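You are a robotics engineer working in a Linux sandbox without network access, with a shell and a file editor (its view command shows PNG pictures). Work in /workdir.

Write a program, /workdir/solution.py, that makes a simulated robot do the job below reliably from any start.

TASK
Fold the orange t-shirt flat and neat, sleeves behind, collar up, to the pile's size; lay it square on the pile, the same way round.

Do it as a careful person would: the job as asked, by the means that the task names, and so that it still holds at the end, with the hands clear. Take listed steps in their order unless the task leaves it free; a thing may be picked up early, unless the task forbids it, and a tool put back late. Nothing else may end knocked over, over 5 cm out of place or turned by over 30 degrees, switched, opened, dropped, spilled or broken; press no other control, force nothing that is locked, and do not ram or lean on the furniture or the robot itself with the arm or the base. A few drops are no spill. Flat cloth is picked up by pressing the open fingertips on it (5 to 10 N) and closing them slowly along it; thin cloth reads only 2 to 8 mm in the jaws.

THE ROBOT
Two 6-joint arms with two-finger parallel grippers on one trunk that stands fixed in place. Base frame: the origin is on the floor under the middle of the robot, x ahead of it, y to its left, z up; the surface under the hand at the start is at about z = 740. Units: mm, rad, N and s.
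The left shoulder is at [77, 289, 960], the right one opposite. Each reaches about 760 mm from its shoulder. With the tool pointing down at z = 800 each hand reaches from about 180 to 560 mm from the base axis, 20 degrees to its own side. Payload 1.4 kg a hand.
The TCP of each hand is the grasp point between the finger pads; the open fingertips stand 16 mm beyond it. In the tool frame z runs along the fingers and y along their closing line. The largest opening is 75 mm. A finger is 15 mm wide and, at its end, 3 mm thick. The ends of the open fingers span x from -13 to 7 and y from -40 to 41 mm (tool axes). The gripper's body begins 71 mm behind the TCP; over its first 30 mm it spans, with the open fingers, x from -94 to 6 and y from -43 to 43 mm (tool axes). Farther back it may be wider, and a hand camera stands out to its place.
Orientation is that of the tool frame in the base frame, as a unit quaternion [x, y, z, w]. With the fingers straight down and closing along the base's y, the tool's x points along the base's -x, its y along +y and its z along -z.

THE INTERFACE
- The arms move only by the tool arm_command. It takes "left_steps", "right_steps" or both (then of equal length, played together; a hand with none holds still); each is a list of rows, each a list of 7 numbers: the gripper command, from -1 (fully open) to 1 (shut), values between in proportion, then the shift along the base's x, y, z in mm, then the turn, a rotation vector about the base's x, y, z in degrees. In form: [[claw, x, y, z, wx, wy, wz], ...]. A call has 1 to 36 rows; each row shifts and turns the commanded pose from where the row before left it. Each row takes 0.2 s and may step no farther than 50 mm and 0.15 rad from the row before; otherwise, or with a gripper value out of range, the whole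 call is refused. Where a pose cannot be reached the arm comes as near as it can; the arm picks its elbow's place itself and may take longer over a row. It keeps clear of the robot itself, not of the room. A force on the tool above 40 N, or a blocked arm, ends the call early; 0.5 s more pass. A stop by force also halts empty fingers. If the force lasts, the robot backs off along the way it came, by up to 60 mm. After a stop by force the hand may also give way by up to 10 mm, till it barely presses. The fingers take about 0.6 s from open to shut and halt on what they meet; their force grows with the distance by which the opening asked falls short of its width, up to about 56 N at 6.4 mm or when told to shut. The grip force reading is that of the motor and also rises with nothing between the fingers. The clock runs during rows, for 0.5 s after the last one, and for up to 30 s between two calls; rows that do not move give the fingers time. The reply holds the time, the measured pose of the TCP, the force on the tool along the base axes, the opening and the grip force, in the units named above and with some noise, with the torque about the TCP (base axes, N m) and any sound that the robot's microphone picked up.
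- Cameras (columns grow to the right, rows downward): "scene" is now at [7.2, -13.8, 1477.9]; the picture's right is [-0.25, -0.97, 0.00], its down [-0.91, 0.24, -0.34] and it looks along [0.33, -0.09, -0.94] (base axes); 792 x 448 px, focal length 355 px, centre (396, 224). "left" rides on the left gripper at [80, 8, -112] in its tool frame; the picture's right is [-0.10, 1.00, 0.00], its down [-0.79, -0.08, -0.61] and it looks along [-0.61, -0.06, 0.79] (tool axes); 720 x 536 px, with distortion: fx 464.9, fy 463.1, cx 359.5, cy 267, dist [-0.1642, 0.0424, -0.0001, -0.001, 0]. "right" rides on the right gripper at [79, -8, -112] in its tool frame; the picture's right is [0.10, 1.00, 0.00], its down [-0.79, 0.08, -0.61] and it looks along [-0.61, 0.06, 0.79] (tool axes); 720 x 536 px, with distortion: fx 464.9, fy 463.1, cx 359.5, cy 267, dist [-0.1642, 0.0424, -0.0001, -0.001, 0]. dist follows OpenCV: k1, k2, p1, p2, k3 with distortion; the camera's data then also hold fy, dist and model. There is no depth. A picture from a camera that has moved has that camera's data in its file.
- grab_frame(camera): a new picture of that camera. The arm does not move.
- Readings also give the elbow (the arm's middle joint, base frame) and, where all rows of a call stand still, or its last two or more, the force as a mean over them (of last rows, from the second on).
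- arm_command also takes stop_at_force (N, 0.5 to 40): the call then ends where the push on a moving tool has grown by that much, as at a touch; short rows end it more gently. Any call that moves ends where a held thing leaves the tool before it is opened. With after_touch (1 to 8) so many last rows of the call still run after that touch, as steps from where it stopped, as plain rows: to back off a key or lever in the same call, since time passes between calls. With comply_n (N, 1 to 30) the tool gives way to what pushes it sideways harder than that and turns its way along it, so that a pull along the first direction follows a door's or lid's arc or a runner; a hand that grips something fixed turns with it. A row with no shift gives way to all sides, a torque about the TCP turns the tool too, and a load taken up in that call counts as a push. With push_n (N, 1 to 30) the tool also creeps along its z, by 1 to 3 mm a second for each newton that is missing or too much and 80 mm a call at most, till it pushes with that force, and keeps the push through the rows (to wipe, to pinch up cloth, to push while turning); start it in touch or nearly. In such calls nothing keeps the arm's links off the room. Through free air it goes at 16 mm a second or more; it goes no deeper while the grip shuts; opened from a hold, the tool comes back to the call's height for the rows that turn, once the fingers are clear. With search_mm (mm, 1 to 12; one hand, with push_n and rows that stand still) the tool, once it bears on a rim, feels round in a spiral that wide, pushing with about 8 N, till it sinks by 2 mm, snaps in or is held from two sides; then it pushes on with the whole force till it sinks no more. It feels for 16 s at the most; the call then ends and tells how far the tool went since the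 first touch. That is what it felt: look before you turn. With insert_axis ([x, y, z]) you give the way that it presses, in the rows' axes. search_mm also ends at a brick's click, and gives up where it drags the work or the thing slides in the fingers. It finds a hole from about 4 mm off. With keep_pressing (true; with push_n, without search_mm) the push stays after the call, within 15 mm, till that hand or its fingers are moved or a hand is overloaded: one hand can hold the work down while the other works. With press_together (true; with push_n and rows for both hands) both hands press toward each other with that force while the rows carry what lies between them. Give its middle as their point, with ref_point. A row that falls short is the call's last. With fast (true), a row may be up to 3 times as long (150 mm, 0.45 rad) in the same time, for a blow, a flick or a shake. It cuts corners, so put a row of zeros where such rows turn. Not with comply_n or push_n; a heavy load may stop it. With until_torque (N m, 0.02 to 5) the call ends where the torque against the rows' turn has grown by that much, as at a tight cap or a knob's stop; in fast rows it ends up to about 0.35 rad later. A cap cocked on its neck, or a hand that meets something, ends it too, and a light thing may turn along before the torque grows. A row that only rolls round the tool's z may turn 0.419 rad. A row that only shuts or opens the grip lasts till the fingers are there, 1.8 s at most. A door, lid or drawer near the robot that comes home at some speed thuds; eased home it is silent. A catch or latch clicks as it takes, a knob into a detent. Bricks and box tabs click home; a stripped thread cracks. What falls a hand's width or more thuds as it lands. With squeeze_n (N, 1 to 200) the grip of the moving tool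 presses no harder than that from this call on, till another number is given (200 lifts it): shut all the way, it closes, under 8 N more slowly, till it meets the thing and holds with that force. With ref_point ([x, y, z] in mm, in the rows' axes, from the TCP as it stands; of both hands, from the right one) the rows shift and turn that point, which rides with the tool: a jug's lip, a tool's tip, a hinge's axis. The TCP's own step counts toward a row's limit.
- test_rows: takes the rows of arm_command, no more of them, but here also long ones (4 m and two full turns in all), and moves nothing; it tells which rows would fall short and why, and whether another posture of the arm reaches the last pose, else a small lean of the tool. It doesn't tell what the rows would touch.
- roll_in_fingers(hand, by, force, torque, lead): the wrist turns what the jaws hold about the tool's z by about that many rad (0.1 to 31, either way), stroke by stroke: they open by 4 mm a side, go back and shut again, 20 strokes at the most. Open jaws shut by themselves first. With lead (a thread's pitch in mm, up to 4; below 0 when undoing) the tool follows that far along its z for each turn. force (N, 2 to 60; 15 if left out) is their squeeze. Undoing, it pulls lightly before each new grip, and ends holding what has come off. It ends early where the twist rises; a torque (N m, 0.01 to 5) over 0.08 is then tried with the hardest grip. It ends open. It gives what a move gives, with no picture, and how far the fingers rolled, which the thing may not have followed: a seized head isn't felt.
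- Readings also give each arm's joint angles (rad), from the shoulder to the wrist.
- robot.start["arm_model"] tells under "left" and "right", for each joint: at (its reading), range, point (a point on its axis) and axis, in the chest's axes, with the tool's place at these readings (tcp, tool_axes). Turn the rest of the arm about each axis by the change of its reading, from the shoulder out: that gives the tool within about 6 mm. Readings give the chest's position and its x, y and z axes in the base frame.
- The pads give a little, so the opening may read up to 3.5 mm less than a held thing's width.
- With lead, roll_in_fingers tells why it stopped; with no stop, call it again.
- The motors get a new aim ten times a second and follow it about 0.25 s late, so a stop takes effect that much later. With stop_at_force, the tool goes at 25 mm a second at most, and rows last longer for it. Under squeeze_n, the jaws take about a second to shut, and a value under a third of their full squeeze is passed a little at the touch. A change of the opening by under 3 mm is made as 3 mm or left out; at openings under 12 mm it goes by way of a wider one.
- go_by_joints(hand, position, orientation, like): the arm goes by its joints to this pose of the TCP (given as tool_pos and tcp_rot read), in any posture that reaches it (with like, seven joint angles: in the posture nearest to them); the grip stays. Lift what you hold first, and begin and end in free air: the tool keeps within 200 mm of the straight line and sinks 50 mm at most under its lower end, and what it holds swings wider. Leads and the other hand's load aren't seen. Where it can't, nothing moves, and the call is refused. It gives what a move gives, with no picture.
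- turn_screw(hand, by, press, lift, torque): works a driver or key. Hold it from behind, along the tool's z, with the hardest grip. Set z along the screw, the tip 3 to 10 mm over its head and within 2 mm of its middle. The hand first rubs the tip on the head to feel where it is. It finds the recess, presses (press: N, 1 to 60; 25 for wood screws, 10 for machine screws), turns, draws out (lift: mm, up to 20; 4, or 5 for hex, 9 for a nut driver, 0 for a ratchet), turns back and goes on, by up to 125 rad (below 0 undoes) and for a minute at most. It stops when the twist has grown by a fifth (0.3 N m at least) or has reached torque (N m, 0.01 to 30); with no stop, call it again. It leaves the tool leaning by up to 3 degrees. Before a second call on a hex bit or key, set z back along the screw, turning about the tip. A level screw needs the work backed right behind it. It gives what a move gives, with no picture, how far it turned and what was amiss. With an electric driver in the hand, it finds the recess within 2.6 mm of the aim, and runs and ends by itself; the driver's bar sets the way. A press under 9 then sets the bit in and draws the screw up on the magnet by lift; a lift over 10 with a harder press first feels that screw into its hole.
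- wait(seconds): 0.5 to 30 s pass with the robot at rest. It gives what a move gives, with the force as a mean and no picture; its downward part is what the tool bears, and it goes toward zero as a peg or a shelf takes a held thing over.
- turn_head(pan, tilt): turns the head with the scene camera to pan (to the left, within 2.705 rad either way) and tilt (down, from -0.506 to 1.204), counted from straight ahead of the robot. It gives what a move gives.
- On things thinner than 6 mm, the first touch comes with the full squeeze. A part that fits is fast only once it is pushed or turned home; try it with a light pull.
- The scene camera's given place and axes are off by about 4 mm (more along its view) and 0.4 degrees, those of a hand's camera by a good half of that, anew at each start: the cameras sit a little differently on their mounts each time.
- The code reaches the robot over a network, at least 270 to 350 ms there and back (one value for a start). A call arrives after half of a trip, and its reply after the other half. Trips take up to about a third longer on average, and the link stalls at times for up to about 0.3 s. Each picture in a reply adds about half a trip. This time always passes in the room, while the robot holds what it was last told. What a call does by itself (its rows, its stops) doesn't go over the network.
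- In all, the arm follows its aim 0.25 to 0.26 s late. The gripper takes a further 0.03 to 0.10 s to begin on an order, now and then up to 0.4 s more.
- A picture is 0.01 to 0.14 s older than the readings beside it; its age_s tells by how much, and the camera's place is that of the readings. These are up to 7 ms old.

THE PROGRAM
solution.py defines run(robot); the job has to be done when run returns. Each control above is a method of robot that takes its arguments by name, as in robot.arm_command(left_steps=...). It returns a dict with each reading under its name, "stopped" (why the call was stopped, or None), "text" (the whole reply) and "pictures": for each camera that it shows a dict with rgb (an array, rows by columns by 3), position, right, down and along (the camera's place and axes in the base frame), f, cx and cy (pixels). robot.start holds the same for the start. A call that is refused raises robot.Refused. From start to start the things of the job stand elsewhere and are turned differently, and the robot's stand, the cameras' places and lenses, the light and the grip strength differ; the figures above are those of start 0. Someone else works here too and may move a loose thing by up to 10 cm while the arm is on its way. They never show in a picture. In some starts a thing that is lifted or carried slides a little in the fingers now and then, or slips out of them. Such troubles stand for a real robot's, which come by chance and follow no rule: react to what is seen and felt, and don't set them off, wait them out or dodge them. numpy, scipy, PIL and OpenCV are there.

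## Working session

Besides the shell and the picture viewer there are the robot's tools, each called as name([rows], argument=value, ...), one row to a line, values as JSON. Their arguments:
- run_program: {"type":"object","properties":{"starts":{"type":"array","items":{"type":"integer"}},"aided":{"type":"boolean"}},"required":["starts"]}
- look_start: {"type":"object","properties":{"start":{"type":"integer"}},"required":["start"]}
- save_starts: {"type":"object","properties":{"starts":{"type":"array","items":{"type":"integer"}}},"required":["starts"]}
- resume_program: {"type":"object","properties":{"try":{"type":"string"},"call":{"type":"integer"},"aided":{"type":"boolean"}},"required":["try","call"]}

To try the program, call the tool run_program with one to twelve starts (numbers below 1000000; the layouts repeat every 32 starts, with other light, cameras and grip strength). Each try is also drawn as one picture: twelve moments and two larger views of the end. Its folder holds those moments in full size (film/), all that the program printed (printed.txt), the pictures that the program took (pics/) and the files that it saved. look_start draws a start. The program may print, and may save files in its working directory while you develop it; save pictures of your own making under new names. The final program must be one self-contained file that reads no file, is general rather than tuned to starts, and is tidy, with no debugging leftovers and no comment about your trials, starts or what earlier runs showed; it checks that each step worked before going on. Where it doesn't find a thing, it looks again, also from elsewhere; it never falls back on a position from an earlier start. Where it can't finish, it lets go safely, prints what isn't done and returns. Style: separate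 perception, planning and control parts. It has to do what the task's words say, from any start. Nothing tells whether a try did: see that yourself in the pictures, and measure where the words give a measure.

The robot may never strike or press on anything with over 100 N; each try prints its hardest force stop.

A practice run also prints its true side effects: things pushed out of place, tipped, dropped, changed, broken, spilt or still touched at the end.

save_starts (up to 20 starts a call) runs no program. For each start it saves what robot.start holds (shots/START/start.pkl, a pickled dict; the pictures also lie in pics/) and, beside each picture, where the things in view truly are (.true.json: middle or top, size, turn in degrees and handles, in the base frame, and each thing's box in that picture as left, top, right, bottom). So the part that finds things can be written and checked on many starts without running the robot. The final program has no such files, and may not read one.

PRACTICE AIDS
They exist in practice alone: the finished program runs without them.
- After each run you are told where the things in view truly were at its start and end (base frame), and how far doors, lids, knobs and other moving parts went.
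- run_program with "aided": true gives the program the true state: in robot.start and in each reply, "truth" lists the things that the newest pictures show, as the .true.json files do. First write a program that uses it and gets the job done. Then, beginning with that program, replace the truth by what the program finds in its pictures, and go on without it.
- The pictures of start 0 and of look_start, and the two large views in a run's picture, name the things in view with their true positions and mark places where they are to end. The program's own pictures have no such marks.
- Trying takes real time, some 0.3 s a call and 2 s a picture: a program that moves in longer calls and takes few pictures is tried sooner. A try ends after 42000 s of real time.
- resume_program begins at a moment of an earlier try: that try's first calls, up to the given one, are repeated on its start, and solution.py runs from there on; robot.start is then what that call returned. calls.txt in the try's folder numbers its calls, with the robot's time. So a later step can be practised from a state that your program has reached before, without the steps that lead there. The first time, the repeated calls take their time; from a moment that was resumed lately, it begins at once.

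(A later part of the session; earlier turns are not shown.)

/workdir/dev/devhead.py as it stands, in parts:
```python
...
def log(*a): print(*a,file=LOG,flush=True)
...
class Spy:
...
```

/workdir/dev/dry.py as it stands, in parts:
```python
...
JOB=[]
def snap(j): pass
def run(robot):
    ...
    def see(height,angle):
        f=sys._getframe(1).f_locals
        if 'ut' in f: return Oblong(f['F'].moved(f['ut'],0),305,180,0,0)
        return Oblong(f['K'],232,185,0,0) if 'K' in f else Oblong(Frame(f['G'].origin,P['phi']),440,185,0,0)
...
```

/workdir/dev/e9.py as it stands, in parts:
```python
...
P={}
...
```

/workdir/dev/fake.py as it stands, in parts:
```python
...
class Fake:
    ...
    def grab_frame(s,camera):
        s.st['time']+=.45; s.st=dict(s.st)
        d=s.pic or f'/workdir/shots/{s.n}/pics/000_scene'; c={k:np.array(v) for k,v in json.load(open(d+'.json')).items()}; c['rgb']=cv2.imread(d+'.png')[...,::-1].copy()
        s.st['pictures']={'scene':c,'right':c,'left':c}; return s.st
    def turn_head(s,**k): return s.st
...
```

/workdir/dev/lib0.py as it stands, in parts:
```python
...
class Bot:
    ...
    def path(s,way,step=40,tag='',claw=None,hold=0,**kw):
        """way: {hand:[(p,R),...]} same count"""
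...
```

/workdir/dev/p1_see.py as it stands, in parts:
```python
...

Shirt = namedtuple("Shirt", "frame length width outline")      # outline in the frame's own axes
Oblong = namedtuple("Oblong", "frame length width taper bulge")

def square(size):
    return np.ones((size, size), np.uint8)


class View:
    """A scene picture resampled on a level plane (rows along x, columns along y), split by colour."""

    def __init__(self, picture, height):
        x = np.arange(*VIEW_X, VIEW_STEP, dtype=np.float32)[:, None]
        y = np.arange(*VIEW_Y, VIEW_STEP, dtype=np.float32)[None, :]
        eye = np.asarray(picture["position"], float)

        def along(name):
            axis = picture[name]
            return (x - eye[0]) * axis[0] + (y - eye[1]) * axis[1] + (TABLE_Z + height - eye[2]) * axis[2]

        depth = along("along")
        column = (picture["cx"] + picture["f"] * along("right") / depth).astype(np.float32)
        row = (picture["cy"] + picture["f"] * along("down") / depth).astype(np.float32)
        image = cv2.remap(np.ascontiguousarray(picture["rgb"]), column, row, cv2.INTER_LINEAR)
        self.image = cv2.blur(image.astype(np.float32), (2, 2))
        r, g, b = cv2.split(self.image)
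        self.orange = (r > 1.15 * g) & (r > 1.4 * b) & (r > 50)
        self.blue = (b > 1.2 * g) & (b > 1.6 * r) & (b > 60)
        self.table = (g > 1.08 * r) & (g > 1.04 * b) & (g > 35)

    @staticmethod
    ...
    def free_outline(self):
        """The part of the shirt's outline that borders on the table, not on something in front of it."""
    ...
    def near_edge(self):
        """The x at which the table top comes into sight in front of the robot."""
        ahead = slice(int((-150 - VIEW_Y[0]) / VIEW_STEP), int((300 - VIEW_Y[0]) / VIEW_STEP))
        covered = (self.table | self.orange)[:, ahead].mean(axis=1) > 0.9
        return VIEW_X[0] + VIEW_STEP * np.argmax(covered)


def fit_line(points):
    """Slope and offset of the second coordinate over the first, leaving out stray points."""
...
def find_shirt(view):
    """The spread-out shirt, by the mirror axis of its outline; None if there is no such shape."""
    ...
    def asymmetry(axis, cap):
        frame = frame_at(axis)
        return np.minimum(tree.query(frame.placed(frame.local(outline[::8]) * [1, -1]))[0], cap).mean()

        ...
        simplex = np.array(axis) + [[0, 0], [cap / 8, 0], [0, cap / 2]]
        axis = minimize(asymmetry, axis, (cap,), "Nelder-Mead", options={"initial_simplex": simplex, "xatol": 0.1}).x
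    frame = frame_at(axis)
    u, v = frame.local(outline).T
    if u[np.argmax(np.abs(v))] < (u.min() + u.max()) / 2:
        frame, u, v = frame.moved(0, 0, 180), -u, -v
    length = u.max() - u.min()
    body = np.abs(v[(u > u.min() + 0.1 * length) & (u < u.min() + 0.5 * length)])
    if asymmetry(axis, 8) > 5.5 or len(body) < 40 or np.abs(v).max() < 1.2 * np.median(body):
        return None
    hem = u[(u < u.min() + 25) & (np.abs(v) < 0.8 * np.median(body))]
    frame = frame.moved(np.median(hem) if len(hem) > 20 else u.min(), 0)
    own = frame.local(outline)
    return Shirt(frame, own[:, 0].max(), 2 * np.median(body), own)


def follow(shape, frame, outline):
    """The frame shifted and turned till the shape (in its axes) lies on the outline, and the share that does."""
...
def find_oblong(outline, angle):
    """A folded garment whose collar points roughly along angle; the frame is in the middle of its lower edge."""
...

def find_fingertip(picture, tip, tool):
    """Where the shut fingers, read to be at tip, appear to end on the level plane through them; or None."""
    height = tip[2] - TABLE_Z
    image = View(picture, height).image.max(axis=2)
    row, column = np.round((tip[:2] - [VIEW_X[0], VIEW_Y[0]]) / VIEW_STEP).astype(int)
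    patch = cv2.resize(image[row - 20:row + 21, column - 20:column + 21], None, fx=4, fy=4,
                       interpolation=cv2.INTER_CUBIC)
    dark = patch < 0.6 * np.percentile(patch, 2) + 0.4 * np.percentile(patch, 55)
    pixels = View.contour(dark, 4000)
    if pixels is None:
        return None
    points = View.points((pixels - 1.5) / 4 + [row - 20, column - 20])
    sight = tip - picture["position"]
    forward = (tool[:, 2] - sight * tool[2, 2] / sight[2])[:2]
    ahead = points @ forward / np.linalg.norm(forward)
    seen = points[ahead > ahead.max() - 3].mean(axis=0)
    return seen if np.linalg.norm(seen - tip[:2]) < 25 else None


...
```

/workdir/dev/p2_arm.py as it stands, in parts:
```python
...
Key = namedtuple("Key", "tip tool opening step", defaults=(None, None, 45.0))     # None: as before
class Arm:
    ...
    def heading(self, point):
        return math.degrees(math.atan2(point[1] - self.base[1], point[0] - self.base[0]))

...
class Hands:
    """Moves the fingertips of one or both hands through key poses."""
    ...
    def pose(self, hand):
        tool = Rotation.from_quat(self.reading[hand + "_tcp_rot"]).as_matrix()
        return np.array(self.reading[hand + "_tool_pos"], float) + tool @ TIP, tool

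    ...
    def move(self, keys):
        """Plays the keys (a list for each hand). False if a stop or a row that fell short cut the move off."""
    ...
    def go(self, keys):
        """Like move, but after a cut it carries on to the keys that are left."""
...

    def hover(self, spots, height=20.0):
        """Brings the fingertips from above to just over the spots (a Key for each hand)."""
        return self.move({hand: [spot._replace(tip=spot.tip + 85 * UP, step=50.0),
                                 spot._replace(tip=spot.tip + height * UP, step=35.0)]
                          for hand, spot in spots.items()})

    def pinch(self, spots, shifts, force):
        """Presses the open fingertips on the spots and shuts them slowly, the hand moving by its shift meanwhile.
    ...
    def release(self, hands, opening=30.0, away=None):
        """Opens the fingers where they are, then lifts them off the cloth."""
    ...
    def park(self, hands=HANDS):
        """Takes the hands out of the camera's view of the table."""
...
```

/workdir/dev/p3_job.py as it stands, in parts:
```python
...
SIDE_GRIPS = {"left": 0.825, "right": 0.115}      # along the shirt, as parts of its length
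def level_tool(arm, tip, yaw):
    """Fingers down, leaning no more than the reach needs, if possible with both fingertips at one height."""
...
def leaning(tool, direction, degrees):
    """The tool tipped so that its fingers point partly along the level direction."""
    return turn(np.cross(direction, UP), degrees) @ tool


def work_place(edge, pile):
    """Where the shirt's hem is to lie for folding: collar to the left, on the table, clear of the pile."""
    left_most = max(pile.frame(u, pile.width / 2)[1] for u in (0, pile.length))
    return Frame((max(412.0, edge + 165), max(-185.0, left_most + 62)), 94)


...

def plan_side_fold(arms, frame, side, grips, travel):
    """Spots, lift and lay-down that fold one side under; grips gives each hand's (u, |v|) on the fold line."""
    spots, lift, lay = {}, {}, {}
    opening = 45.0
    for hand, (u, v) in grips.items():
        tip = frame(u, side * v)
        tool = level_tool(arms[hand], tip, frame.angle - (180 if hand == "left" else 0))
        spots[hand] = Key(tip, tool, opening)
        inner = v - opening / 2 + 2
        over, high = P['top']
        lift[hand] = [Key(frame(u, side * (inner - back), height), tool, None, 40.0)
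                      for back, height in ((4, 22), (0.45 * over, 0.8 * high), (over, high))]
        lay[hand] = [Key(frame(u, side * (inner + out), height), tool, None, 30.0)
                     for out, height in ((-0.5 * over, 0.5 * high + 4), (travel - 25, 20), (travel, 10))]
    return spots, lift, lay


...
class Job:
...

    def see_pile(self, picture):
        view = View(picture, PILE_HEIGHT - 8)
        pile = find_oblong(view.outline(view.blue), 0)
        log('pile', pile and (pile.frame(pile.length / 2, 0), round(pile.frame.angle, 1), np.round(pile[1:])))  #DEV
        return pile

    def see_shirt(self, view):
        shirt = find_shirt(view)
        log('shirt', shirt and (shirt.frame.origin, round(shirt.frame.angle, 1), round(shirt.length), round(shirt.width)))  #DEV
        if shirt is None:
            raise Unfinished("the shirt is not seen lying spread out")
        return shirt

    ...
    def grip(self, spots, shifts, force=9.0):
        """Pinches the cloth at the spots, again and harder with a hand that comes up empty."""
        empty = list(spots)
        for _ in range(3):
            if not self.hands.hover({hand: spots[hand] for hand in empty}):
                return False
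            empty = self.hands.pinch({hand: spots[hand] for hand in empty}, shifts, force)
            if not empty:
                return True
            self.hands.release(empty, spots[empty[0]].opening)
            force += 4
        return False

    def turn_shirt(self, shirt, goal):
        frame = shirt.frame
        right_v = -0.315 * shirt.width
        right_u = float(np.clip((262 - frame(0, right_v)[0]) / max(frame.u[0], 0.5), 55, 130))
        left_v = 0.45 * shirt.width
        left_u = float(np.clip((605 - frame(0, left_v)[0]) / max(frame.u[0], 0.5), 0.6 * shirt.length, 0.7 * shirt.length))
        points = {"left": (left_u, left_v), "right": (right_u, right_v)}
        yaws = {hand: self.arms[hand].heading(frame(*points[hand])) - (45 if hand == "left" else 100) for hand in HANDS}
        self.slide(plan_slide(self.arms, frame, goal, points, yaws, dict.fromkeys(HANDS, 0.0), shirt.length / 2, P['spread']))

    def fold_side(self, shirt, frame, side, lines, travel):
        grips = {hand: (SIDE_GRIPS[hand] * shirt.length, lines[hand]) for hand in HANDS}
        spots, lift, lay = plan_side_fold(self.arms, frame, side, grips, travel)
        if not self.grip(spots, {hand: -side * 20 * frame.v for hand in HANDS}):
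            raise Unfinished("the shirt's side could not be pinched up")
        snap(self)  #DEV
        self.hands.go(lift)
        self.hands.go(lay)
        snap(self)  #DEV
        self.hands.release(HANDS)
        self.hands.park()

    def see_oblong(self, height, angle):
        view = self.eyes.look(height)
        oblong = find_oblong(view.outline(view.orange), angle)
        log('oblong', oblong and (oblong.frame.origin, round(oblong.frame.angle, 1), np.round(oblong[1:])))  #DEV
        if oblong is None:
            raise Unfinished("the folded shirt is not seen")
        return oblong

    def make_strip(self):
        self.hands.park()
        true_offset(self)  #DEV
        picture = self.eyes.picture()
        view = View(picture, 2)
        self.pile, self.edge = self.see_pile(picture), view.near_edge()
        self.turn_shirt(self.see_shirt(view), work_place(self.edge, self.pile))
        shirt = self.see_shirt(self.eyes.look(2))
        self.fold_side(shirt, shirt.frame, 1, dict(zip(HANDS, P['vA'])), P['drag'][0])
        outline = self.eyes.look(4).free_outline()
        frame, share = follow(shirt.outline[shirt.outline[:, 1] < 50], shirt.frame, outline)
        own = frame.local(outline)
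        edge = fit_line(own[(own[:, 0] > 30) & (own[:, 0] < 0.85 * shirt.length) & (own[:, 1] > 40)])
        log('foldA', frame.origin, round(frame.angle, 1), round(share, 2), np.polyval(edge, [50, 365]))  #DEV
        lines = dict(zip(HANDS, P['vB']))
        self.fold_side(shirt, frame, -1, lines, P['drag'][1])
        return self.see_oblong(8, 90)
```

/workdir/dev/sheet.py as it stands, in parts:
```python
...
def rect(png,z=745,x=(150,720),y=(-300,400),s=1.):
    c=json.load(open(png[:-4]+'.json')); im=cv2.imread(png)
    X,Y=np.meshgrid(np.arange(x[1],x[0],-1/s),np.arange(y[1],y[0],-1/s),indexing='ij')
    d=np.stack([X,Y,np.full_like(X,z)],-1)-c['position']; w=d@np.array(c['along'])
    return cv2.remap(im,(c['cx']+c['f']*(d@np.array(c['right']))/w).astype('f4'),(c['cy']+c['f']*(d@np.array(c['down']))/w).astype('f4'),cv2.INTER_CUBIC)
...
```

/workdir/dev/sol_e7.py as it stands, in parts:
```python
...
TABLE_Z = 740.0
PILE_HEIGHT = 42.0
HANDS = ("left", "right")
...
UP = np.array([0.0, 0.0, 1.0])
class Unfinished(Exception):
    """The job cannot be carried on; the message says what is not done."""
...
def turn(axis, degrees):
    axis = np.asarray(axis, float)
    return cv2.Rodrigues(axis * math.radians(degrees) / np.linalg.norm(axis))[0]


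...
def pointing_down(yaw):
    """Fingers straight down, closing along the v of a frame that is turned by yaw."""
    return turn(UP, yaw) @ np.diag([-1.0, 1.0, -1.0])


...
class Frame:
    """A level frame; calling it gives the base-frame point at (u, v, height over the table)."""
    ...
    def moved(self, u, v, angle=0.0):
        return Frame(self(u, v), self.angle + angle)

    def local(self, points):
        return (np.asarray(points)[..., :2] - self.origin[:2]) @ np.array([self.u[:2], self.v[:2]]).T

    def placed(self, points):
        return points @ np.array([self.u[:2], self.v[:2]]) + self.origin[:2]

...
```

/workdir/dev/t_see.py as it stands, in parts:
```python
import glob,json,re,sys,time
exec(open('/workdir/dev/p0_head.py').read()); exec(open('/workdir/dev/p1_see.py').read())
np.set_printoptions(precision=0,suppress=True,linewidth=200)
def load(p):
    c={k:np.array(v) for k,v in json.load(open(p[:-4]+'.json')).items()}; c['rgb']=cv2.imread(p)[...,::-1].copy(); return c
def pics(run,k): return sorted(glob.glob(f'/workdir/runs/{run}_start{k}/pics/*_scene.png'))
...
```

View /tmp/a.png

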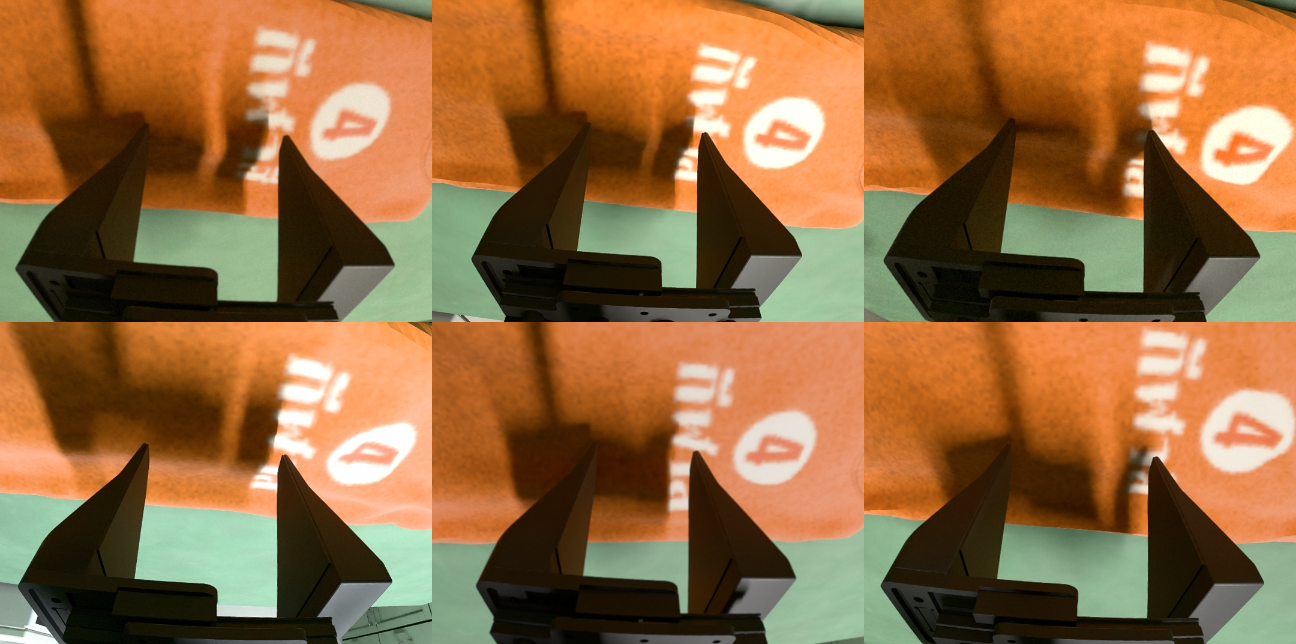

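```bash
cd /workdir/dev; cat > an5.py <<'E'
import sys,re,ast
exec(open('t_see.py').read().split("if __name__")[0])
np.set_printoptions(precision=1)
def onplane(c,px,z):
    K=np.array([[c['f'],0,c['cx']],[0,c.get('fy',c['f']),c['cy']],[0,0,1.]],float)
    n=cv2.undistortPoints(np.array(px,float).reshape(-1,1,2),K,np.array(c.get('dist',np.zeros(5)),float)).reshape(-1,2)
    d=n[:,:1]*c['right']+n[:,1:]*c['down']+c['along']; return (c['position']+d*((z-c['position'][2])/d[:,2:]))[:,:2]
def rectw(c,z,x,y):
    X,Y=np.meshgrid(np.arange(x[1],x[0],-1.),np.arange(y[1],y[0],-1.),indexing='ij')
    d=np.stack([X,Y,np.full_like(X,z)],-1)-c['position']; w=d@c['along']; a=d@c['right']/w; b=d@c['down']/w
    r2=a*a+b*b; k=c.get('dist',np.zeros(5)); s=1+k[0]*r2+k[1]*r2*r2
    return cv2.remap(c['rgb'],(c['cx']+c['f']*a*s).astype('f4'),(c['cy']+c.get('fy',c['f'])*b*s).astype('f4'),cv2.INTER_LINEAR)
run=sys.argv[1]; ims=[]
for d in sorted(glob.glob(f'/workdir/runs/{run}_*')):
    k=d.split('start')[-1]; P=sorted(glob.glob(d+'/pics/*_scene.png')); R=sorted(glob.glob(d+'/pics/*_right.png')); L=open(d+'/log.txt').read()
    off=np.array([float(x) for x in re.search(r'true offset \[([^\]]*)',L)[1].split()])
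    s=load(P[9]); s['position']=s['position']-off; h=load(R[1]); x0=h['position'][0]+85; y0=h['position'][1]
    box=((x0-110,x0+110),(y0-60,y0+160)); a=rectw(s,749,*box); b=rectw(h,749,*box)
    def white(im):
        im=im.astype('f4'); return cv2.GaussianBlur(np.clip(im[...,2]/(im[...,0]+1),0,1)*(im[...,0]>=im[...,1]*.97)*(im[...,0]>120),(0,0),2).astype('f4')
    wa,wb=white(a),white(b); r=cv2.matchTemplate(wa,wb[55:140,30:170],cv2.TM_CCOEFF_NORMED); _,q,_,loc=cv2.minMaxLoc(r)
    print(k.rjust(2),'off',off[:2],'hand-scene',loc[1]-55,loc[0]-30,'q%.2f'%q)
    ims.append(np.vstack([a,b]))
cv2.imwrite('/tmp/a.png',np.vstack([np.hstack(ims[:6]),np.hstack(ims[6:])])[...,::-1])
E
python an5.py 014
```

```text
 1 off [8. 2.] hand-scene -1 11 q0.76
11 off [14.  4.] hand-scene 7 19 q0.76
13 off [-1.  4.] hand-scene -1 9 q0.74
19 off [-2.  5.] hand-scene -3 19 q0.69
22 off [-0.  8.] hand-scene 0 -10 q0.88
24 off [-7. -2.] hand-scene 4 2 q0.82
25 off [-9.  2.] hand-scene -4 5 q0.74
29 off [12.  3.] hand-scene 9 4 q0.81
 3 off [2. 8.] hand-scene 9 12 q0.82
 4 off [-8. 12.] hand-scene -12 10 q0.67
 6 off [-16.   1.] hand-scene -19 23 q0.46
 8 off [-4.  6.] hand-scene -6 -2 q0.77Traceback (most recent call last):
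  File "/workdir/dev/an5.py", line 24, in <module>
    cv2.imwrite('/tmp/a.png',np.vstack([np.hstack(ims[:6]),np.hstack(ims[6:])])[...,::-1])
                                        ~~~~~~~~~^^^^^^^^^
    return _nx.concatenate(arrs, 1, dtype=dtype, casting=casting)
           ~~~~~~~~~~~~~~~^^^^^^^^^^^^^^^^^^^^^^^^^^^^^^^^^^^^^^^
ValueError: all the input array dimensions except for the concatenation axis must match exactly, but along dimension 0, the array at index 0 has size 440 and the array at index 1 has size 442
```

View /tmp/a.png

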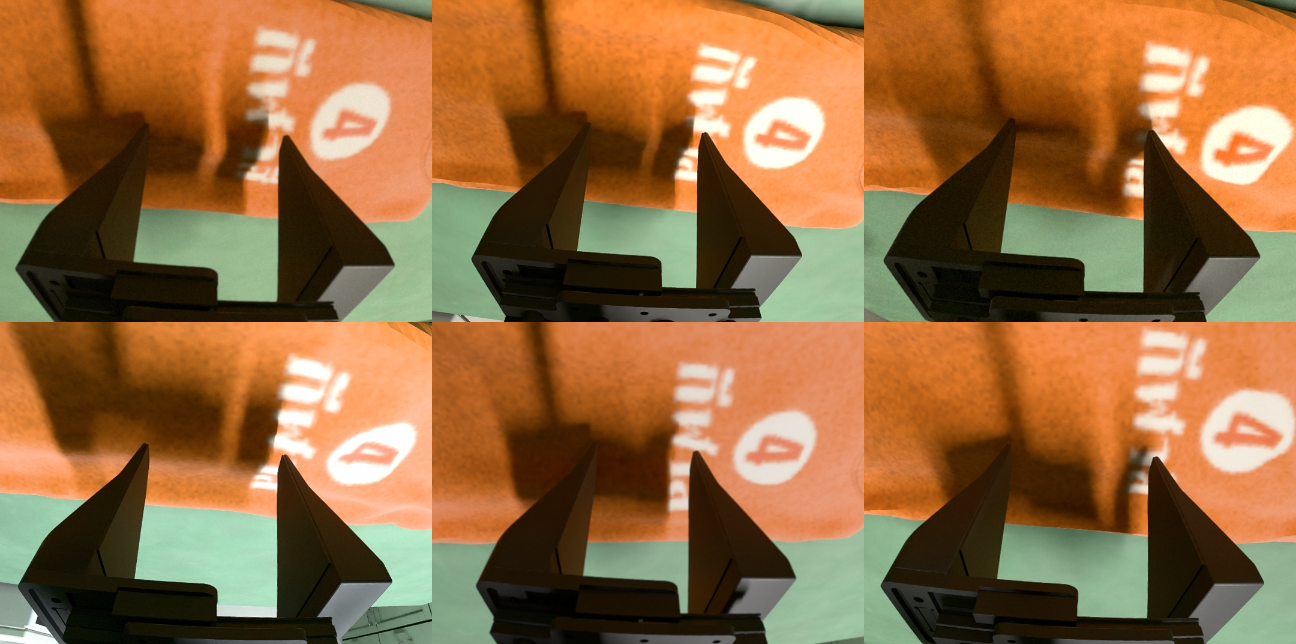

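```bash
cd /workdir/dev; sed -i "s/x0=h\['position'\]\[0\]+85; y0=h\['position'\]\[1\]/x0=round(h['position'][0]+85); y0=round(h['position'][1])/" an5.py; sed -i "s/ims.append(np.vstack(\[a,b\]))/im=np.vstack([a,b]).copy(); [cv2.line(im,(0,r),(220,r),(0,0,255),1) for r in (110,330)]; cv2.line(im,(100,0),(100,440),(0,0,255),1); cv2.putText(im,k,(4,16),0,.6,(0,0,0),2); ims.append(im)/" an5.py; python an5.py 014 >/dev/null
```

```text
(no output)
```

View /tmp/a.png

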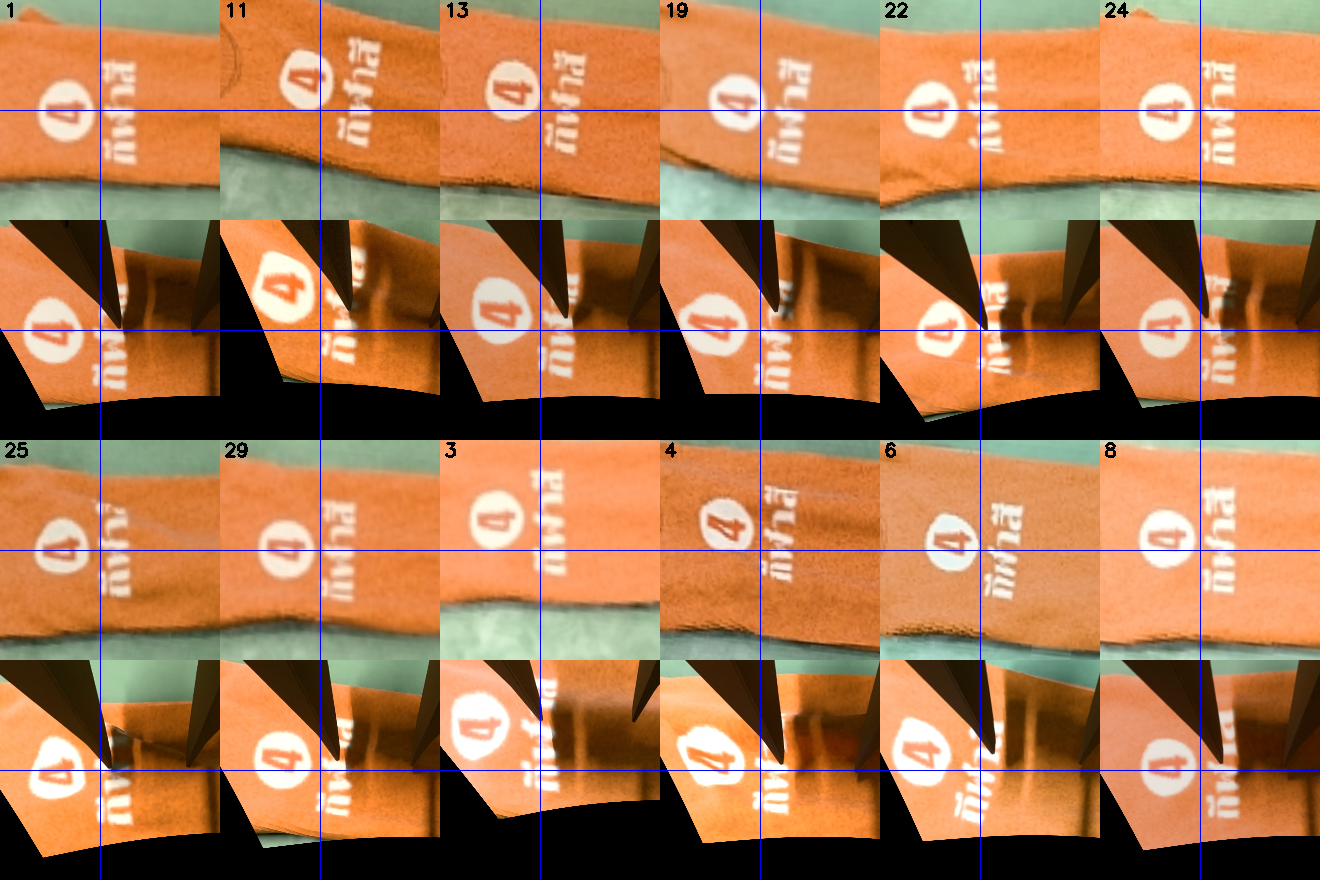

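```bash
cd /workdir/dev; cat fake.py dry.py; python - <<'E'
import re
s=open('p1_see.py').read()
a=s.index('def find_fingertip'); 
s=s[:a]+'''def side_lines(frame, outline, start, end):
    """Lines (v over u) along the left and the right side of a folded garment; None if one is hidden."""
    own = frame.local(outline)
    own = own[(own[:, 0] > start) & (own[:, 0] < end)]
    middle = (own[:, 1].max() + own[:, 1].min()) / 2
    sides = [own[side * (own[:, 1] - middle) > 45] for side in (1, -1)]
    return [fit_line(side) for side in sides] if min(map(len, sides)) > 15 else None


def close_outline(picture, height):
    """The cloth's edge that a hand camera sees ahead of its fingers, as points on a level plane."""
    orange, _, table = colours(cv2.blur(picture["rgb"][:CLEAR_ROWS].astype(np.float32), (5, 5)))
    orange, table = (cv2.morphologyEx(mask.astype(np.uint8), cv2.MORPH_OPEN, square(9)) for mask in (orange, table))
    rows, columns = np.nonzero(orange & cv2.dilate(table, square(9)) & (1 - cv2.erode(orange, square(3))))
    if len(rows) < 60:
        return None
    pixels = np.column_stack([columns, rows])[::len(rows) // 60].astype(float)
    lens = np.array([[picture["f"], 0, picture["cx"]], [0, picture.get("fy", picture["f"]), picture["cy"]], [0, 0, 1]])
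    flat = cv2.undistortPoints(pixels[:, None], lens, np.asarray(picture.get("dist", np.zeros(5)), float))[:, 0]
    rays = flat @ np.array([picture["right"], picture["down"]]) + picture["along"]
    eye = np.asarray(picture["position"], float)
    return (eye + rays * (TABLE_Z + height - eye[2]) / rays[:, 2:])[:, :2]


def hand_bias(picture, height, tip, outline, expected):
    """What to add to a place in the scene view for this hand to meet it, from an edge that both cameras see."""
    points = close_outline(picture, height)
    if points is None:
        return None
    weights = 1 / (1 + np.sum((points - picture["position"][:2]) ** 2, axis=1) / 50 ** 2)
    weights /= weights.sum()
    tree = cKDTree(outline)

    def misses(guess):
        return tree.query((points - tip[:2]) @ turn(UP, guess[2])[:2, :2].T + tip[:2] - guess[:2])[0]

    def cost(guess, cap):
        doubt = np.sum((guess[:2] - expected) ** 2) / 25 ** 2 + (guess[2] / 8) ** 2
        return weights @ np.minimum(misses(guess), cap) ** 2 + doubt

    steps = range(-30, 31, 5)
    best = min((np.append(expected + [x, y], 0.0) for x in steps for y in steps), key=lambda guess: cost(guess, 10))
    simplex = best + np.vstack([np.zeros(3), 3 * np.eye(3)])
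    best = minimize(cost, best, (5,), "Nelder-Mead", options={"initial_simplex": simplex, "xatol": 0.2}).x
    log('bias', best, round(weights @ (misses(best) < 4), 2))  #DEV
    return best[:2] if weights @ (misses(best) < 4) > 0.7 else None


class Eyes:
    def __init__(self, robot):
        self.robot = robot
        self.face()

    def face(self, pan=-0.1, tilt=1.1):
        self.robot.turn_head(pan=pan, tilt=tilt)

    def picture(self, camera="scene"):
        return self.robot.grab_frame(camera=camera)["pictures"][camera]

    def look(self, height):
        return View(self.picture(), height)


'''
s=s.replace('''        r, g, b = cv2.split(self.image)
        self.orange = (r > 1.15 * g) & (r > 1.4 * b) & (r > 50)
        self.blue = (b > 1.2 * g) & (b > 1.6 * r) & (b > 60)
        self.table = (g > 1.08 * r) & (g > 1.04 * b) & (g > 35)
''','''        self.orange, self.blue, self.table = colours(self.image)
''')
s=s.replace('''class View:''','''def colours(image):
    """Masks of the orange shirt, the blue shirt on the pile and the green table."""
    r, g, b = cv2.split(image)
    return ((r > 1.15 * g) & (r > 1.4 * b) & (r > 50),
            (b > 1.2 * g) & (b > 1.6 * r) & (b > 60),
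            (g > 1.08 * r) & (g > 1.04 * b) & (g > 35))


class View:''')
s=s.replace('''
Shirt = named''','''CLEAR_ROWS = 180        # rows of a hand camera's picture that the fingers never cover

Shirt = named''',1)
open('p1_see.py','w').write(s)

s=open('p2_arm.py').read()
s=s.replace('''    def hover(self, spots, height=20.0):
        """Brings the fingertips from above to just over the spots (a Key for each hand)."""
        return self.move({hand: [spot._replace(tip=spot.tip + 85 * UP, step=50.0),
                                 spot._replace(tip=spot.tip + height * UP, step=35.0)]''','''    def hover(self, spots, way=85.0, height=20.0):
        """Brings the fingertips from above to just over the spots (a Key for each hand)."""
        return self.move({hand: [spot._replace(tip=spot.tip + way * UP, step=50.0),
                                 spot._replace(tip=spot.tip + height * UP, step=35.0)]''')
open('p2_arm.py','w').write(s)

s=open('p3_job.py').read()
a=s.index('def plan_side_fold'); b=s.index('    def see_pile')
s=s[:a]+'''def plan_side_fold(arms, frames, side, grips, top, travel):
    """Spots, lift and lay-down that fold one side under; grips gives each hand's (u, |v|) on the fold line."""
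    spots, lift, lay = {}, {}, {}
    opening = 45.0
    for hand, (u, v) in grips.items():
        frame = frames[hand]
        tip = frame(u, side * v)
        tool = level_tool(arms[hand], tip, frame.angle - (180 if hand == "left" else 0))
        spots[hand] = Key(tip, tool, opening)
        inner = v - opening / 2 + 2
        over, high = top
        lift[hand] = [Key(frame(u, side * (inner - back), height), tool, None, 40.0)
                      for back, height in ((4, 22), (0.45 * over, 0.8 * high), (over, high))]
        lay[hand] = [Key(frame(u, side * (inner + out), height), tool, None, 30.0)
                     for out, height in ((-0.5 * over, 0.5 * high + 4), (-10, 20), (travel, 10))]
    return spots, lift, lay


# ---------------------------------------------------------------- the job

class Job:
    def __init__(self, robot):
        self.hands = Hands(robot)
        self.eyes = Eyes(robot)
        self.arms = self.hands.arms
        self.bias = {hand: np.zeros(2) for hand in HANDS}

    def for_hand(self, hand, frame):
        """A frame from the scene view, where this hand finds it."""
        return Frame(frame.origin[:2] + self.bias[hand], frame.angle)

    def sight(self, spots, outline, height):
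        """Hovers over the spots and renews the hands' biases from the cloth's edge there."""
        self.hands.hover(spots, height=25.0)
        for hand in spots:
            bias = hand_bias(self.eyes.picture(hand), height, self.hands.pose(hand)[0], outline, self.bias[hand])
            if bias is not None:
                self.bias[hand] = bias

'''+s[b:]
s=s.replace('''            if not self.hands.hover({hand: spots[hand] for hand in empty}):''','''            if not self.hands.hover({hand: spots[hand] for hand in empty}, way=45.0):''')
s=s.replace('left_v = 0.45 *','left_v = 0.435 *')
a=s.index('    def fold_side'); b=s.index('    def see_oblong')
s=s[:a]+'''    def fold_side(self, shirt, frame, outline, side, lines, top, travel):
        """Folds one side under and ends still holding the fold."""
        grips = {hand: (SIDE_GRIPS[hand] * shirt.length, lines[hand]) for hand in HANDS}
        corners = {"left": (shirt.length - 35, side * 72), "right": (32, side * (shirt.width / 2 - 25))}
        frames = {hand: self.for_hand(hand, frame) for hand in HANDS}
        spots = plan_side_fold(self.arms, frames, side, {h: (u, abs(v)) for h, (u, v) in corners.items()}, top, travel)[0]
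        self.sight(spots, outline, 3)
        frames = {hand: self.for_hand(hand, frame) for hand in HANDS}
        spots, lift, lay = plan_side_fold(self.arms, frames, side, grips, top, travel)
        if not self.grip(spots, {hand: -side * P['shift'] * frame.v for hand in HANDS}):
            raise Unfinished("the shirt's side could not be pinched up")
        self.hands.go({hand: lift[hand] + lay[hand] for hand in HANDS})

    def widen(self, shirt, frame, widths):
        """Draws the held fold outward, which rolls the other fold along, till the strip is as wide as wanted."""
        drawn = dict.fromkeys(HANDS, 0.0)
        for _ in range(4):
            outline = self.eyes.look(8).free_outline()
            lines = side_lines(frame, outline, 15, 0.87 * shirt.length)
            held = np.array([self.for_hand(hand, frame).local(self.hands.pose(hand)[0]) for hand in HANDS])
            fold = np.polyfit(held[:, 0], held[:, 1], 1)
            gap = np.polyval(lines[1] - fold, held[:, 0].mean())
            now = np.polyval(lines[0] - fold, held[:, 0]) - gap
            log('held', now, 'lines', np.polyval(lines[0] - lines[1], held[:, 0]), 'A', np.polyval(lines[0], held[:, 0]), 'hands', held[:, 1], 'gap %.0f' % gap)  #DEV
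            pulls = {hand: float(np.clip(2 * (want - width), 0, min(22, 60 - drawn[hand])))
                     for hand, want, width in zip(HANDS, widths, now)}
            if max(pulls.values()) < 5:
                return
            self.hands.go({hand: [Key(self.hands.aim[hand].tip - pull * frame.v, step=11.0)] for hand, pull in pulls.items()})
            drawn = {hand: drawn[hand] + pulls[hand] for hand in HANDS}

'''+s[b:]
s=s.replace('''        oblong = find_oblong(view.outline(view.orange), angle)
''','''        self.outline = view.outline(view.orange)
        oblong = find_oblong(self.outline, angle)
''')
a=s.index('    def make_strip')
s=s[:a]+'''    def make_strip(self):
        self.hands.park()
        picture = self.eyes.picture()
        view = View(picture, 2)
        true_offset(self, view)  #DEV
        self.pile, self.edge = self.see_pile(picture), view.near_edge()
        self.turn_shirt(self.see_shirt(view), work_place(self.edge, self.pile))
        mark(self, 'rotated')  #DEV
        shirt = self.see_shirt(self.eyes.look(2))
        self.fold_side(shirt, shirt.frame, shirt.frame.placed(shirt.outline), 1, dict(zip(HANDS, P['vA'])), P['topA'], P['drag'][0])
        self.hands.release(HANDS)
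        self.hands.park()
        mark(self, 'foldA')  #DEV
        outline = self.eyes.look(4).free_outline()
        frame, share = follow(shirt.outline[shirt.outline[:, 1] < 50], shirt.frame, outline)
        own = frame.local(outline)
        edge = fit_line(own[(own[:, 0] > 30) & (own[:, 0] < 0.85 * shirt.length) & (own[:, 1] > 40)])
        log('foldA', frame.origin, round(frame.angle, 1), round(share, 2), np.polyval(edge, [365, 50]))  #DEV
        self.fold_side(shirt, frame, outline, -1, dict(zip(HANDS, P['vB'])), P['topB'], P['drag'][1])
        mark(self, 'laidB')  #DEV
        self.widen(shirt, frame, P['W'])
        self.hands.release(HANDS)
        self.hands.park()
        mark(self, 'strip')  #DEV
        return self.see_oblong(8, 90)

'''
open('p3_job.py','w').write(s)

s=open('devhead.py').read()
a=s.index('def snap(j)')
s=s[:a]+'''def mark(j,name): log('MARK',name,j.eyes.robot.n+1)
def snap(j,name): mark(j,name); return j.eyes.picture()
def true_offset(j,view):
    sh=find_shirt(view); t=next((t for t in j.eyes.robot.start.get('truth') or [] if 'orange' in t['name']),None)
    if t is None or sh is None: return
    c=np.array(t['own_corners'])[:,:2]; hem=c[:2].mean(0); d=np.array(t['neck'][:2])-hem; T=Frame(hem,math.degrees(math.atan2(d[1],d[0])))
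    log('true offset',sh.frame(sh.length-224,0)-T(226,0))
'''
open('devhead.py','w').write(s)
E
cat > e10.py <<'E'
def package_state(j,Q,pile):
    v=View(snap(j,'lay'),PILE_HEIGHT+14); o=v.free_outline() if 0 else v.outline(v.orange)
    own=Q.local(o); L=side_lines(Q,o,90,own[:,0].max()-45)
    if L is None: return None
    mid=(L[0]+L[1])/2
    log('package far %.0f'%own[:,0].max(),'mid',np.polyval(mid,[0,229]),'W',np.polyval(L[0]-L[1],[100,190]))
    return own[:,0].max(),mid
def hang_to_pile(j,strip,pile):
    H=j.hands; h='right'; arm=j.arms[h]; top=PILE_HEIGHT; w=P['wc']; up=strip.length-P['lc']
    F=j.for_hand(h,strip.frame); R=level_tool(arm,F(up,0,2),F.angle-90)
    j.sight({h:Key(F(up,strip.width/2-35,8),R,w)},j.outline,8)
    L=side_lines(strip.frame,j.outline,up-50,up+50); mid=np.polyval((L[0]+L[1])/2,up); log('half line W %.0f mid %.0f'%(np.polyval(L[0]-L[1],up),mid))
    F=j.for_hand(h,strip.frame).moved(0,mid+P['dv']); spot={h:Key(F(up,1,2),R,w)}
    H.hover(spot,way=45.)
    H.pinch(spot,{h:np.zeros(3)},P['fc']); j.eyes.robot.grab_frame(camera='right'); snap(j,'pinched')
    u,v=F.local(H.pose(h)[0]); log('got',u-up,v)
    H.go({h:[Key(F(u,v,40),R,None,25.),Key(F(u+P['fwd'],v,290),R,None,P['rise'])]}); snap(j,'hang')
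    Q0=pile.frame.moved(pile.length/2-114.5,0); Q=j.for_hand(h,Q0)
    yaw=max(Q.angle-90,arm.heading(Q(0,0))-112); R=pointing_down(yaw); keys=[]; end=w/2-20+P['end']; log('yaw lack',yaw-Q.angle+90)
    def key(s,z,lean,st,v=0):
        tip=Q(s,v,top+z); lean=min(lean,float(np.interp(tip[0],[193,215,260,330],[-22,0,0,45])))
        return Key(tip,leaning(R,Q.u,lean),None,st)
    keys=[key(*k) for k in P['path']]+[key(end+25,P['h1'],35,25.)]
    H.go({h:keys[:1]}); snap(j,'over'); H.go({h:keys[1:]})
    package_state(j,Q0,pile)
    H.go({h:[key(end,16,45,15.)]}); package_state(j,Q0,pile)
    H.release([h],P['wr'],{h:np.array([20.,0,0])}); H.park([h]); snap(j,'end')
PC=[(325,250,0,35.),(315,190,0,25.),(165,100,0,28.)]
PF=[(290,250,0,35.),(285,200,0,25.),(235,150,0,25.),(150,95,10,25.)]
D=dict(topA=(205,150),topB=(205,150),vA=(101,87),vB=(90,75),W=(174,153),drag=(40,15),shift=20,spread=6,lc=224,wc=72.,wr=50.,fc=10,fwd=15,rise=35.,path=PC,end=3,h1=35,dv=0)
Lo=dict(topB=(180,135)); Lo2=dict(topA=(185,135),topB=(165,120))
VAR={29:dict(),
     24:dict(W=(180,158)),
     13:dict(Lo,W=(180,150),vB=(94,72)),
     6:dict(Lo,W=(176,162),path=PF),
     22:dict(Lo2),
     11:dict(W=(184,164),vB=(94,78),path=PF),
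     3:dict(Lo2,W=(180,158),path=PF),
     4:dict(Lo,shift=30),
     8:dict(Lo,W=(184,164),vB=(94,78),dv=3),
     25:dict(W=(180,150),vB=(94,72),shift=30,path=PF),
     1:dict(Lo2,W=(176,162),dv=3),
     19:dict(Lo,W=(180,158),lc=216)}
HEM={29:(205,40),1:(254,120),25:(205,58),13:(207,-10),4:(193,27),6:(231,7),22:(220,104),24:(240,82),19:(172,2),11:(349,71),8:(266,-46),3:(306,91)}
P={}
def pick(robot):
    t=next(t for t in robot.start['truth'] if 'orange' in t['name']); hem=np.mean(t['own_corners'][:2],0)[:2]
    P.update({**D,**VAR[min(HEM,key=lambda k:np.linalg.norm(hem-HEM[k]))]}); log(P)
def rest(j,strip): hang_to_pile(j,strip,j.pile)
def run(robot):
    pick(robot); j=Job(Spy(robot))
    try: rest(j,j.make_strip())
    except Unfinished as e: log('UNFINISHED',e); print('unfinished:',e)
E
```

```text
# kinematic stand-in for the robot: checks row limits and reach
import sys,pickle,json,glob,numpy as np,cv2
from scipy.spatial.transform import Rotation as Rot
sys.path.insert(0,'/workdir/dev')
import kin
class Fake:
    class Refused(Exception): pass
    def __init__(s,n,pic=None):
        s.start=pickle.load(open(f'/workdir/shots/{n}/start.pkl','rb')); s.start['truth']=json.load(open(f'/workdir/shots/{n}/pics/000_scene.true.json'))['things']
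        s.st=dict(s.start); s.st['stopped']=None; s.arms=kin.load(n); s.q={h:s.arms[h].q0 for h in s.arms}; s.n=n; s.pic=pic
    def arm_command(s,left_steps=None,right_steps=None,**kw):
        s.st=dict(s.st)
        for h,rr in(('left',left_steps),('right',right_steps)):
            if rr is None: continue
            assert 1<=len(rr)<=36; n=len(rr)
            p=np.array(s.st[h+'_tool_pos']);R=Rot.from_quat(s.st[h+'_tcp_rot'])
            for r in rr:
                assert -1<=r[0]<=1 and np.linalg.norm(r[1:4])<=50.0001 and np.radians(np.linalg.norm(r[4:]))<=.15,r
                p=p+r[1:4];R=Rot.from_rotvec(np.radians(r[4:]))*R
                s.q[h],e=s.arms[h].ik(p,R.as_matrix(),s.q[h])
                c=p+R.apply([80,0,-112])
                if c[2]<775: print('camera low',s.n,'t=%.1f'%s.st['time'],h,c.round())
                if e>2: print('!!! unreachable',s.n,'t=%.1f'%s.st['time'],h,p.round(),round(e))
            s.st[h+'_tool_pos']=list(p);s.st[h+'_tcp_rot']=list(R.as_quat()); s.st[h+'_width']=max(5,(1-rr[-1][0])*37.5)
        s.st['time']+=.2*n+.8
        return s.st
    def grab_frame(s,camera):
        s.st['time']+=.45; s.st=dict(s.st)
        d=s.pic or f'/workdir/shots/{s.n}/pics/000_scene'; c={k:np.array(v) for k,v in json.load(open(d+'.json')).items()}; c['rgb']=cv2.imread(d+'.png')[...,::-1].copy()
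        s.st['pictures']={'scene':c,'right':c,'left':c}; return s.st
    def turn_head(s,**k): return s.st
    def wait(s,**k): return s.st
if __name__=='__main__':
    sys.path.insert(0,'/workdir'); import solution as S
    for n in sys.argv[1:]:
        f=Fake(int(n)); T=f.start['truth']; o=[t for t in T if 'orange' in t['name']][0]; b=[t for t in T if 'orange' not in t['name']][0]
        c=np.array(o['own_corners'])[:,:2]; hem=c[:2].mean(0); d=np.array(o['neck'][:2])-hem
        S.Job.see_pile=lambda s,p:S.Oblong(S.Frame(b['centre'],b['yaw']+90).moved(-114,0),229,189,0,0)
        S.Job.see_shirt=lambda s,v:S.Shirt(S.Frame(hem,np.degrees(np.arctan2(d[1],d[0]))),442,332,None)
        S.View.near_edge=lambda s:max(190,hem[0]-75); S.Eyes.calibrate=lambda s,p:True
        if hasattr(S,'JOB'): S.JOB.clear()
        S.log('== start',n); S.run(f); print(n,'time',round(f.st['time']))
# dry run: every pose is kept over the cloth, perception after the first look is predicted
_move=Hands.move
def _dry_move(s,keys):
    def up(k):
        t=np.array(k.tip,float); floor=TABLE_Z+(22 if t[1]>JOB[0].ypile else 62)+(abs(k.tool[2,1])*20 if k.tool is not None else 8)
        t[2]=max(t[2],floor+(t[2]%2.4)); return k._replace(tip=t)
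    return _move(s,{h:[up(k) for k in own] for h,own in keys.items()})
Hands.move=_dry_move
Hands.holds=lambda s,h:True
JOB=[]
def snap(j): pass
def run(robot):
    pick(robot); j=Job(Spy(robot)); JOB.append(j); j.ypile=-1000
    j.calibrate(); picture=j.eyes.picture(); view=View(picture,2)
    j.pile,j.edge=j.see_pile(picture),view.near_edge(); shirt=j.see_shirt(view); G=work_place(j.edge,j.pile); j.ypile=G.origin[1]-20
    j.turn_shirt(shirt,G); F=Frame(G.origin+[-2,-12,0],90)
    j.fold_side(shirt,F,1,dict(zip(HANDS,P['vA'])),P['drag'][0]); F=F.moved(0,20)
    j.fold_side(shirt,F,-1,dict(zip(HANDS,P['vB'])),P['drag'][1])
    strip=Oblong(F,440,185,0,0)
    def see(height,angle):
        f=sys._getframe(1).f_locals
        if 'ut' in f: return Oblong(f['F'].moved(f['ut'],0),305,180,0,0)
        return Oblong(f['K'],232,185,0,0) if 'K' in f else Oblong(Frame(f['G'].origin,P['phi']),440,185,0,0)
    j.see_oblong=see
    rest(j,strip)
def true_offset(j): pass
```

```bash
cd /workdir/dev; cat > fake2.py <<'E'
# replay pictures of run 014 against the kinematic stand-in
import sys,glob,os
from fake import *
sys.path.insert(0,'/workdir'); import solution as S
IDX={None:2,'rotated':3,'foldA':6,'laidB':8,'strip':9,'pinched':11,'hang':12,'over':13,'lay':14,'end':15}
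class F2(Fake):
    def grab_frame(s,camera):
        d=f'/workdir/runs/014_start{s.n}/pics/'
        s.pic=(sorted(glob.glob(d+'*_scene.png'))[IDX.get(M[0],9)] if camera=='scene' else sorted(glob.glob(d+'*_right.png'))[1])[:-4]
        return Fake.grab_frame(s,camera)
M=[None]
def mark(j,name): M[0]=name; S.log('MARK',name)
S.mark=mark
for n in sys.argv[1:]:
    M[0]=None; f=F2(int(n)); S.log('== start',n); S.run(f); print(n,'time',round(f.st['time']))
E
cat p0_head.py p1_see.py p2_arm.py p3_job.py devhead.py e10.py > ../solution.py; python fake2.py 29 24 13 6 22 11 3 4 8 25 1 19 2>&1 | awk '!/unreachable/ || (++n%3==0)' | cut -c1-150 | head -70; grep -E "^(==|held|bias|half|package|yaw|!!!)" log.txt | head -40
```

```text
29 time 94
24 time 96
13 time 87
6 time 85
22 time 95
unfinished: the shirt is not seen lying spread out
11 time 18
3 time 97
4 time 90
8 time 91
25 time 97
1 time 94
19 time 96
== start 29
bias [0. 0. 0.] 0.0
bias [0. 0. 0.] 0.0
bias [35. 11.  4.] 1.0
bias [5. 2. 5.] 1.0
held [170. 149.] lines [161. 159.] A [75. 69.] hands [-84. -69.] gap -10
held [170. 149.] lines [161. 159.] A [75. 69.] hands [-92. -78.] gap -3
held [170. 149.] lines [161. 159.] A [75. 69.] hands [-100.  -85.] gap 5
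held [170. 149.] lines [161. 159.] A [75. 69.] hands [-107.  -93.] gap 13
bias [-7.  3.  2.] 1.0
half line W 159 mid 0
yaw lack 0.0
package far 229 mid [ -9. -21.] W [158. 167.]
package far 229 mid [ -9. -21.] W [158. 167.]
== start 24
bias [0. 0. 0.] 0.0
bias [0. 0. 0.] 0.0
bias [35.  3.  2.] 1.0
bias [11. -0.  4.] 1.0
held [157. 156.] lines [159. 154.] A [61. 75.] hands [-84. -69.] gap -12
held [166. 147.] lines [159. 154.] A [61. 75.] hands [-106.  -73.] gap 1
held [166. 147.] lines [159. 154.] A [61. 75.] hands [-128.  -95.] gap 23
held [163. 150.] lines [159. 154.] A [61. 75.] hands [-144. -117.] gap 42
bias [10. 10.  0.] 1.0
half line W 157 mid 1
yaw lack 0.0
package far 229 mid [-15.   9.] W [159. 163.]
package far 229 mid [-15.   9.] W [159. 163.]
== start 13
held [182. 160.] lines [184. 158.] A [90. 89.] hands [-89. -66.] gap -4
half line W 176 mid -0
yaw lack 0.0
package far 239 mid [25. 26.] W [144. 293.]
package far 239 mid [25. 26.] W [144. 293.]
== start 6
held [177. 167.] lines [170. 174.] A [78. 83.] hands [-84. -70.] gap -14
half line W 183 mid 1
yaw lack 0.0
package far 259 mid [20. 29.] W [112. 216.]
package far 259 mid [20. 29.] W [112. 216.]
```

```bash
cd /workdir/dev; python - <<'E'
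exec(open('t_see.py').read().split("if __name__")[0])
src=open('p1_see.py').read().replace("    if asymmetry(axis, 8) > 5.5","    print('asym %.1f'%asymmetry(axis,8),len(body),round(np.abs(v).max()/np.median(body),2),round(frame.angle,1),end=' ')\n    if asymmetry(axis, 8) > 5.5")
exec(src)
from sheet import rect
ims=[]
for k in [29,24,13,6,22,11,3,4,8,25,1,19]:
    P=pics('014',k); print(k,end=' '); s0=find_shirt(View(load(P[2]),2)); v=View(load(P[3]),2); s=find_shirt(v)
    F,sh=follow(s0.outline,Frame((412,-185) if k!=3 else (412,-90),90),v.free_outline()); print('|',s and s.frame.origin[:2],'follow',F.origin[:2],round(F.angle,1),round(sh,2))
    ims.append(rect(P[3],742,(120,720),(-260,380),.34))
cv2.imwrite('/tmp/a.png',np.vstack([np.hstack(ims[:6]),np.hstack(ims[6:])]))
E
```

```text
29 asym 0.9 182 1.56 2.1 asym 2.8 180 1.56 85.5 | [ 410. -177.] follow [ 410. -181.] 85.9 0.96
24 asym 0.9 179 1.55 3.0 asym 2.0 179 1.56 87.9 | [ 408. -182.] follow [ 408. -184.] 88.1 0.96
13 asym 1.3 179 1.55 -1.4 asym 3.4 178 1.55 84.5 | [ 394. -191.] follow [ 395. -195.] 85.1 0.93
6 asym 0.9 178 1.55 3.5 asym 3.3 176 1.58 84.7 | [ 376. -199.] follow [ 375. -203.] 84.5 0.94
22 asym 1.0 178 1.56 -8.7 asym 3.3 177 1.58 94.9 | [ 434. -152.] follow [ 429. -159.] 92.8 0.87
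11 asym 1.0 180 1.56 8.5 asym 5.9 162 1.08 -15.7 | None follow [ 431. -163.] 85.3 0.54
3 asym 1.1 180 1.56 -2.4 asym 3.6 293 1.57 90.3 | [419. -89.] follow [417. -93.] 89.5 0.9
4 asym 1.1 180 1.56 -1.8 asym 3.9 179 1.55 81.8 | [ 373. -185.] follow [ 378. -195.] 83.4 0.94
8 asym 1.0 176 1.55 -6.3 asym 3.8 178 1.56 87.5 | [ 406. -193.] follow [ 409. -198.] 88.2 0.89
25 asym 1.3 177 1.56 -8.7 asym 2.8 178 1.56 92.8 | [ 415. -194.] follow [ 411. -198.] 91.1 0.92
1 asym 0.9 180 1.56 -9.3 asym 1.9 176 1.55 89.3 | [ 410. -194.] follow [ 409. -198.] 88.9 0.92
19 asym 0.9 171 1.55 0.4 asym 2.5 178 1.56 81.7 | [ 374. -207.] follow [ 376. -192.] 82.0 0.93
```

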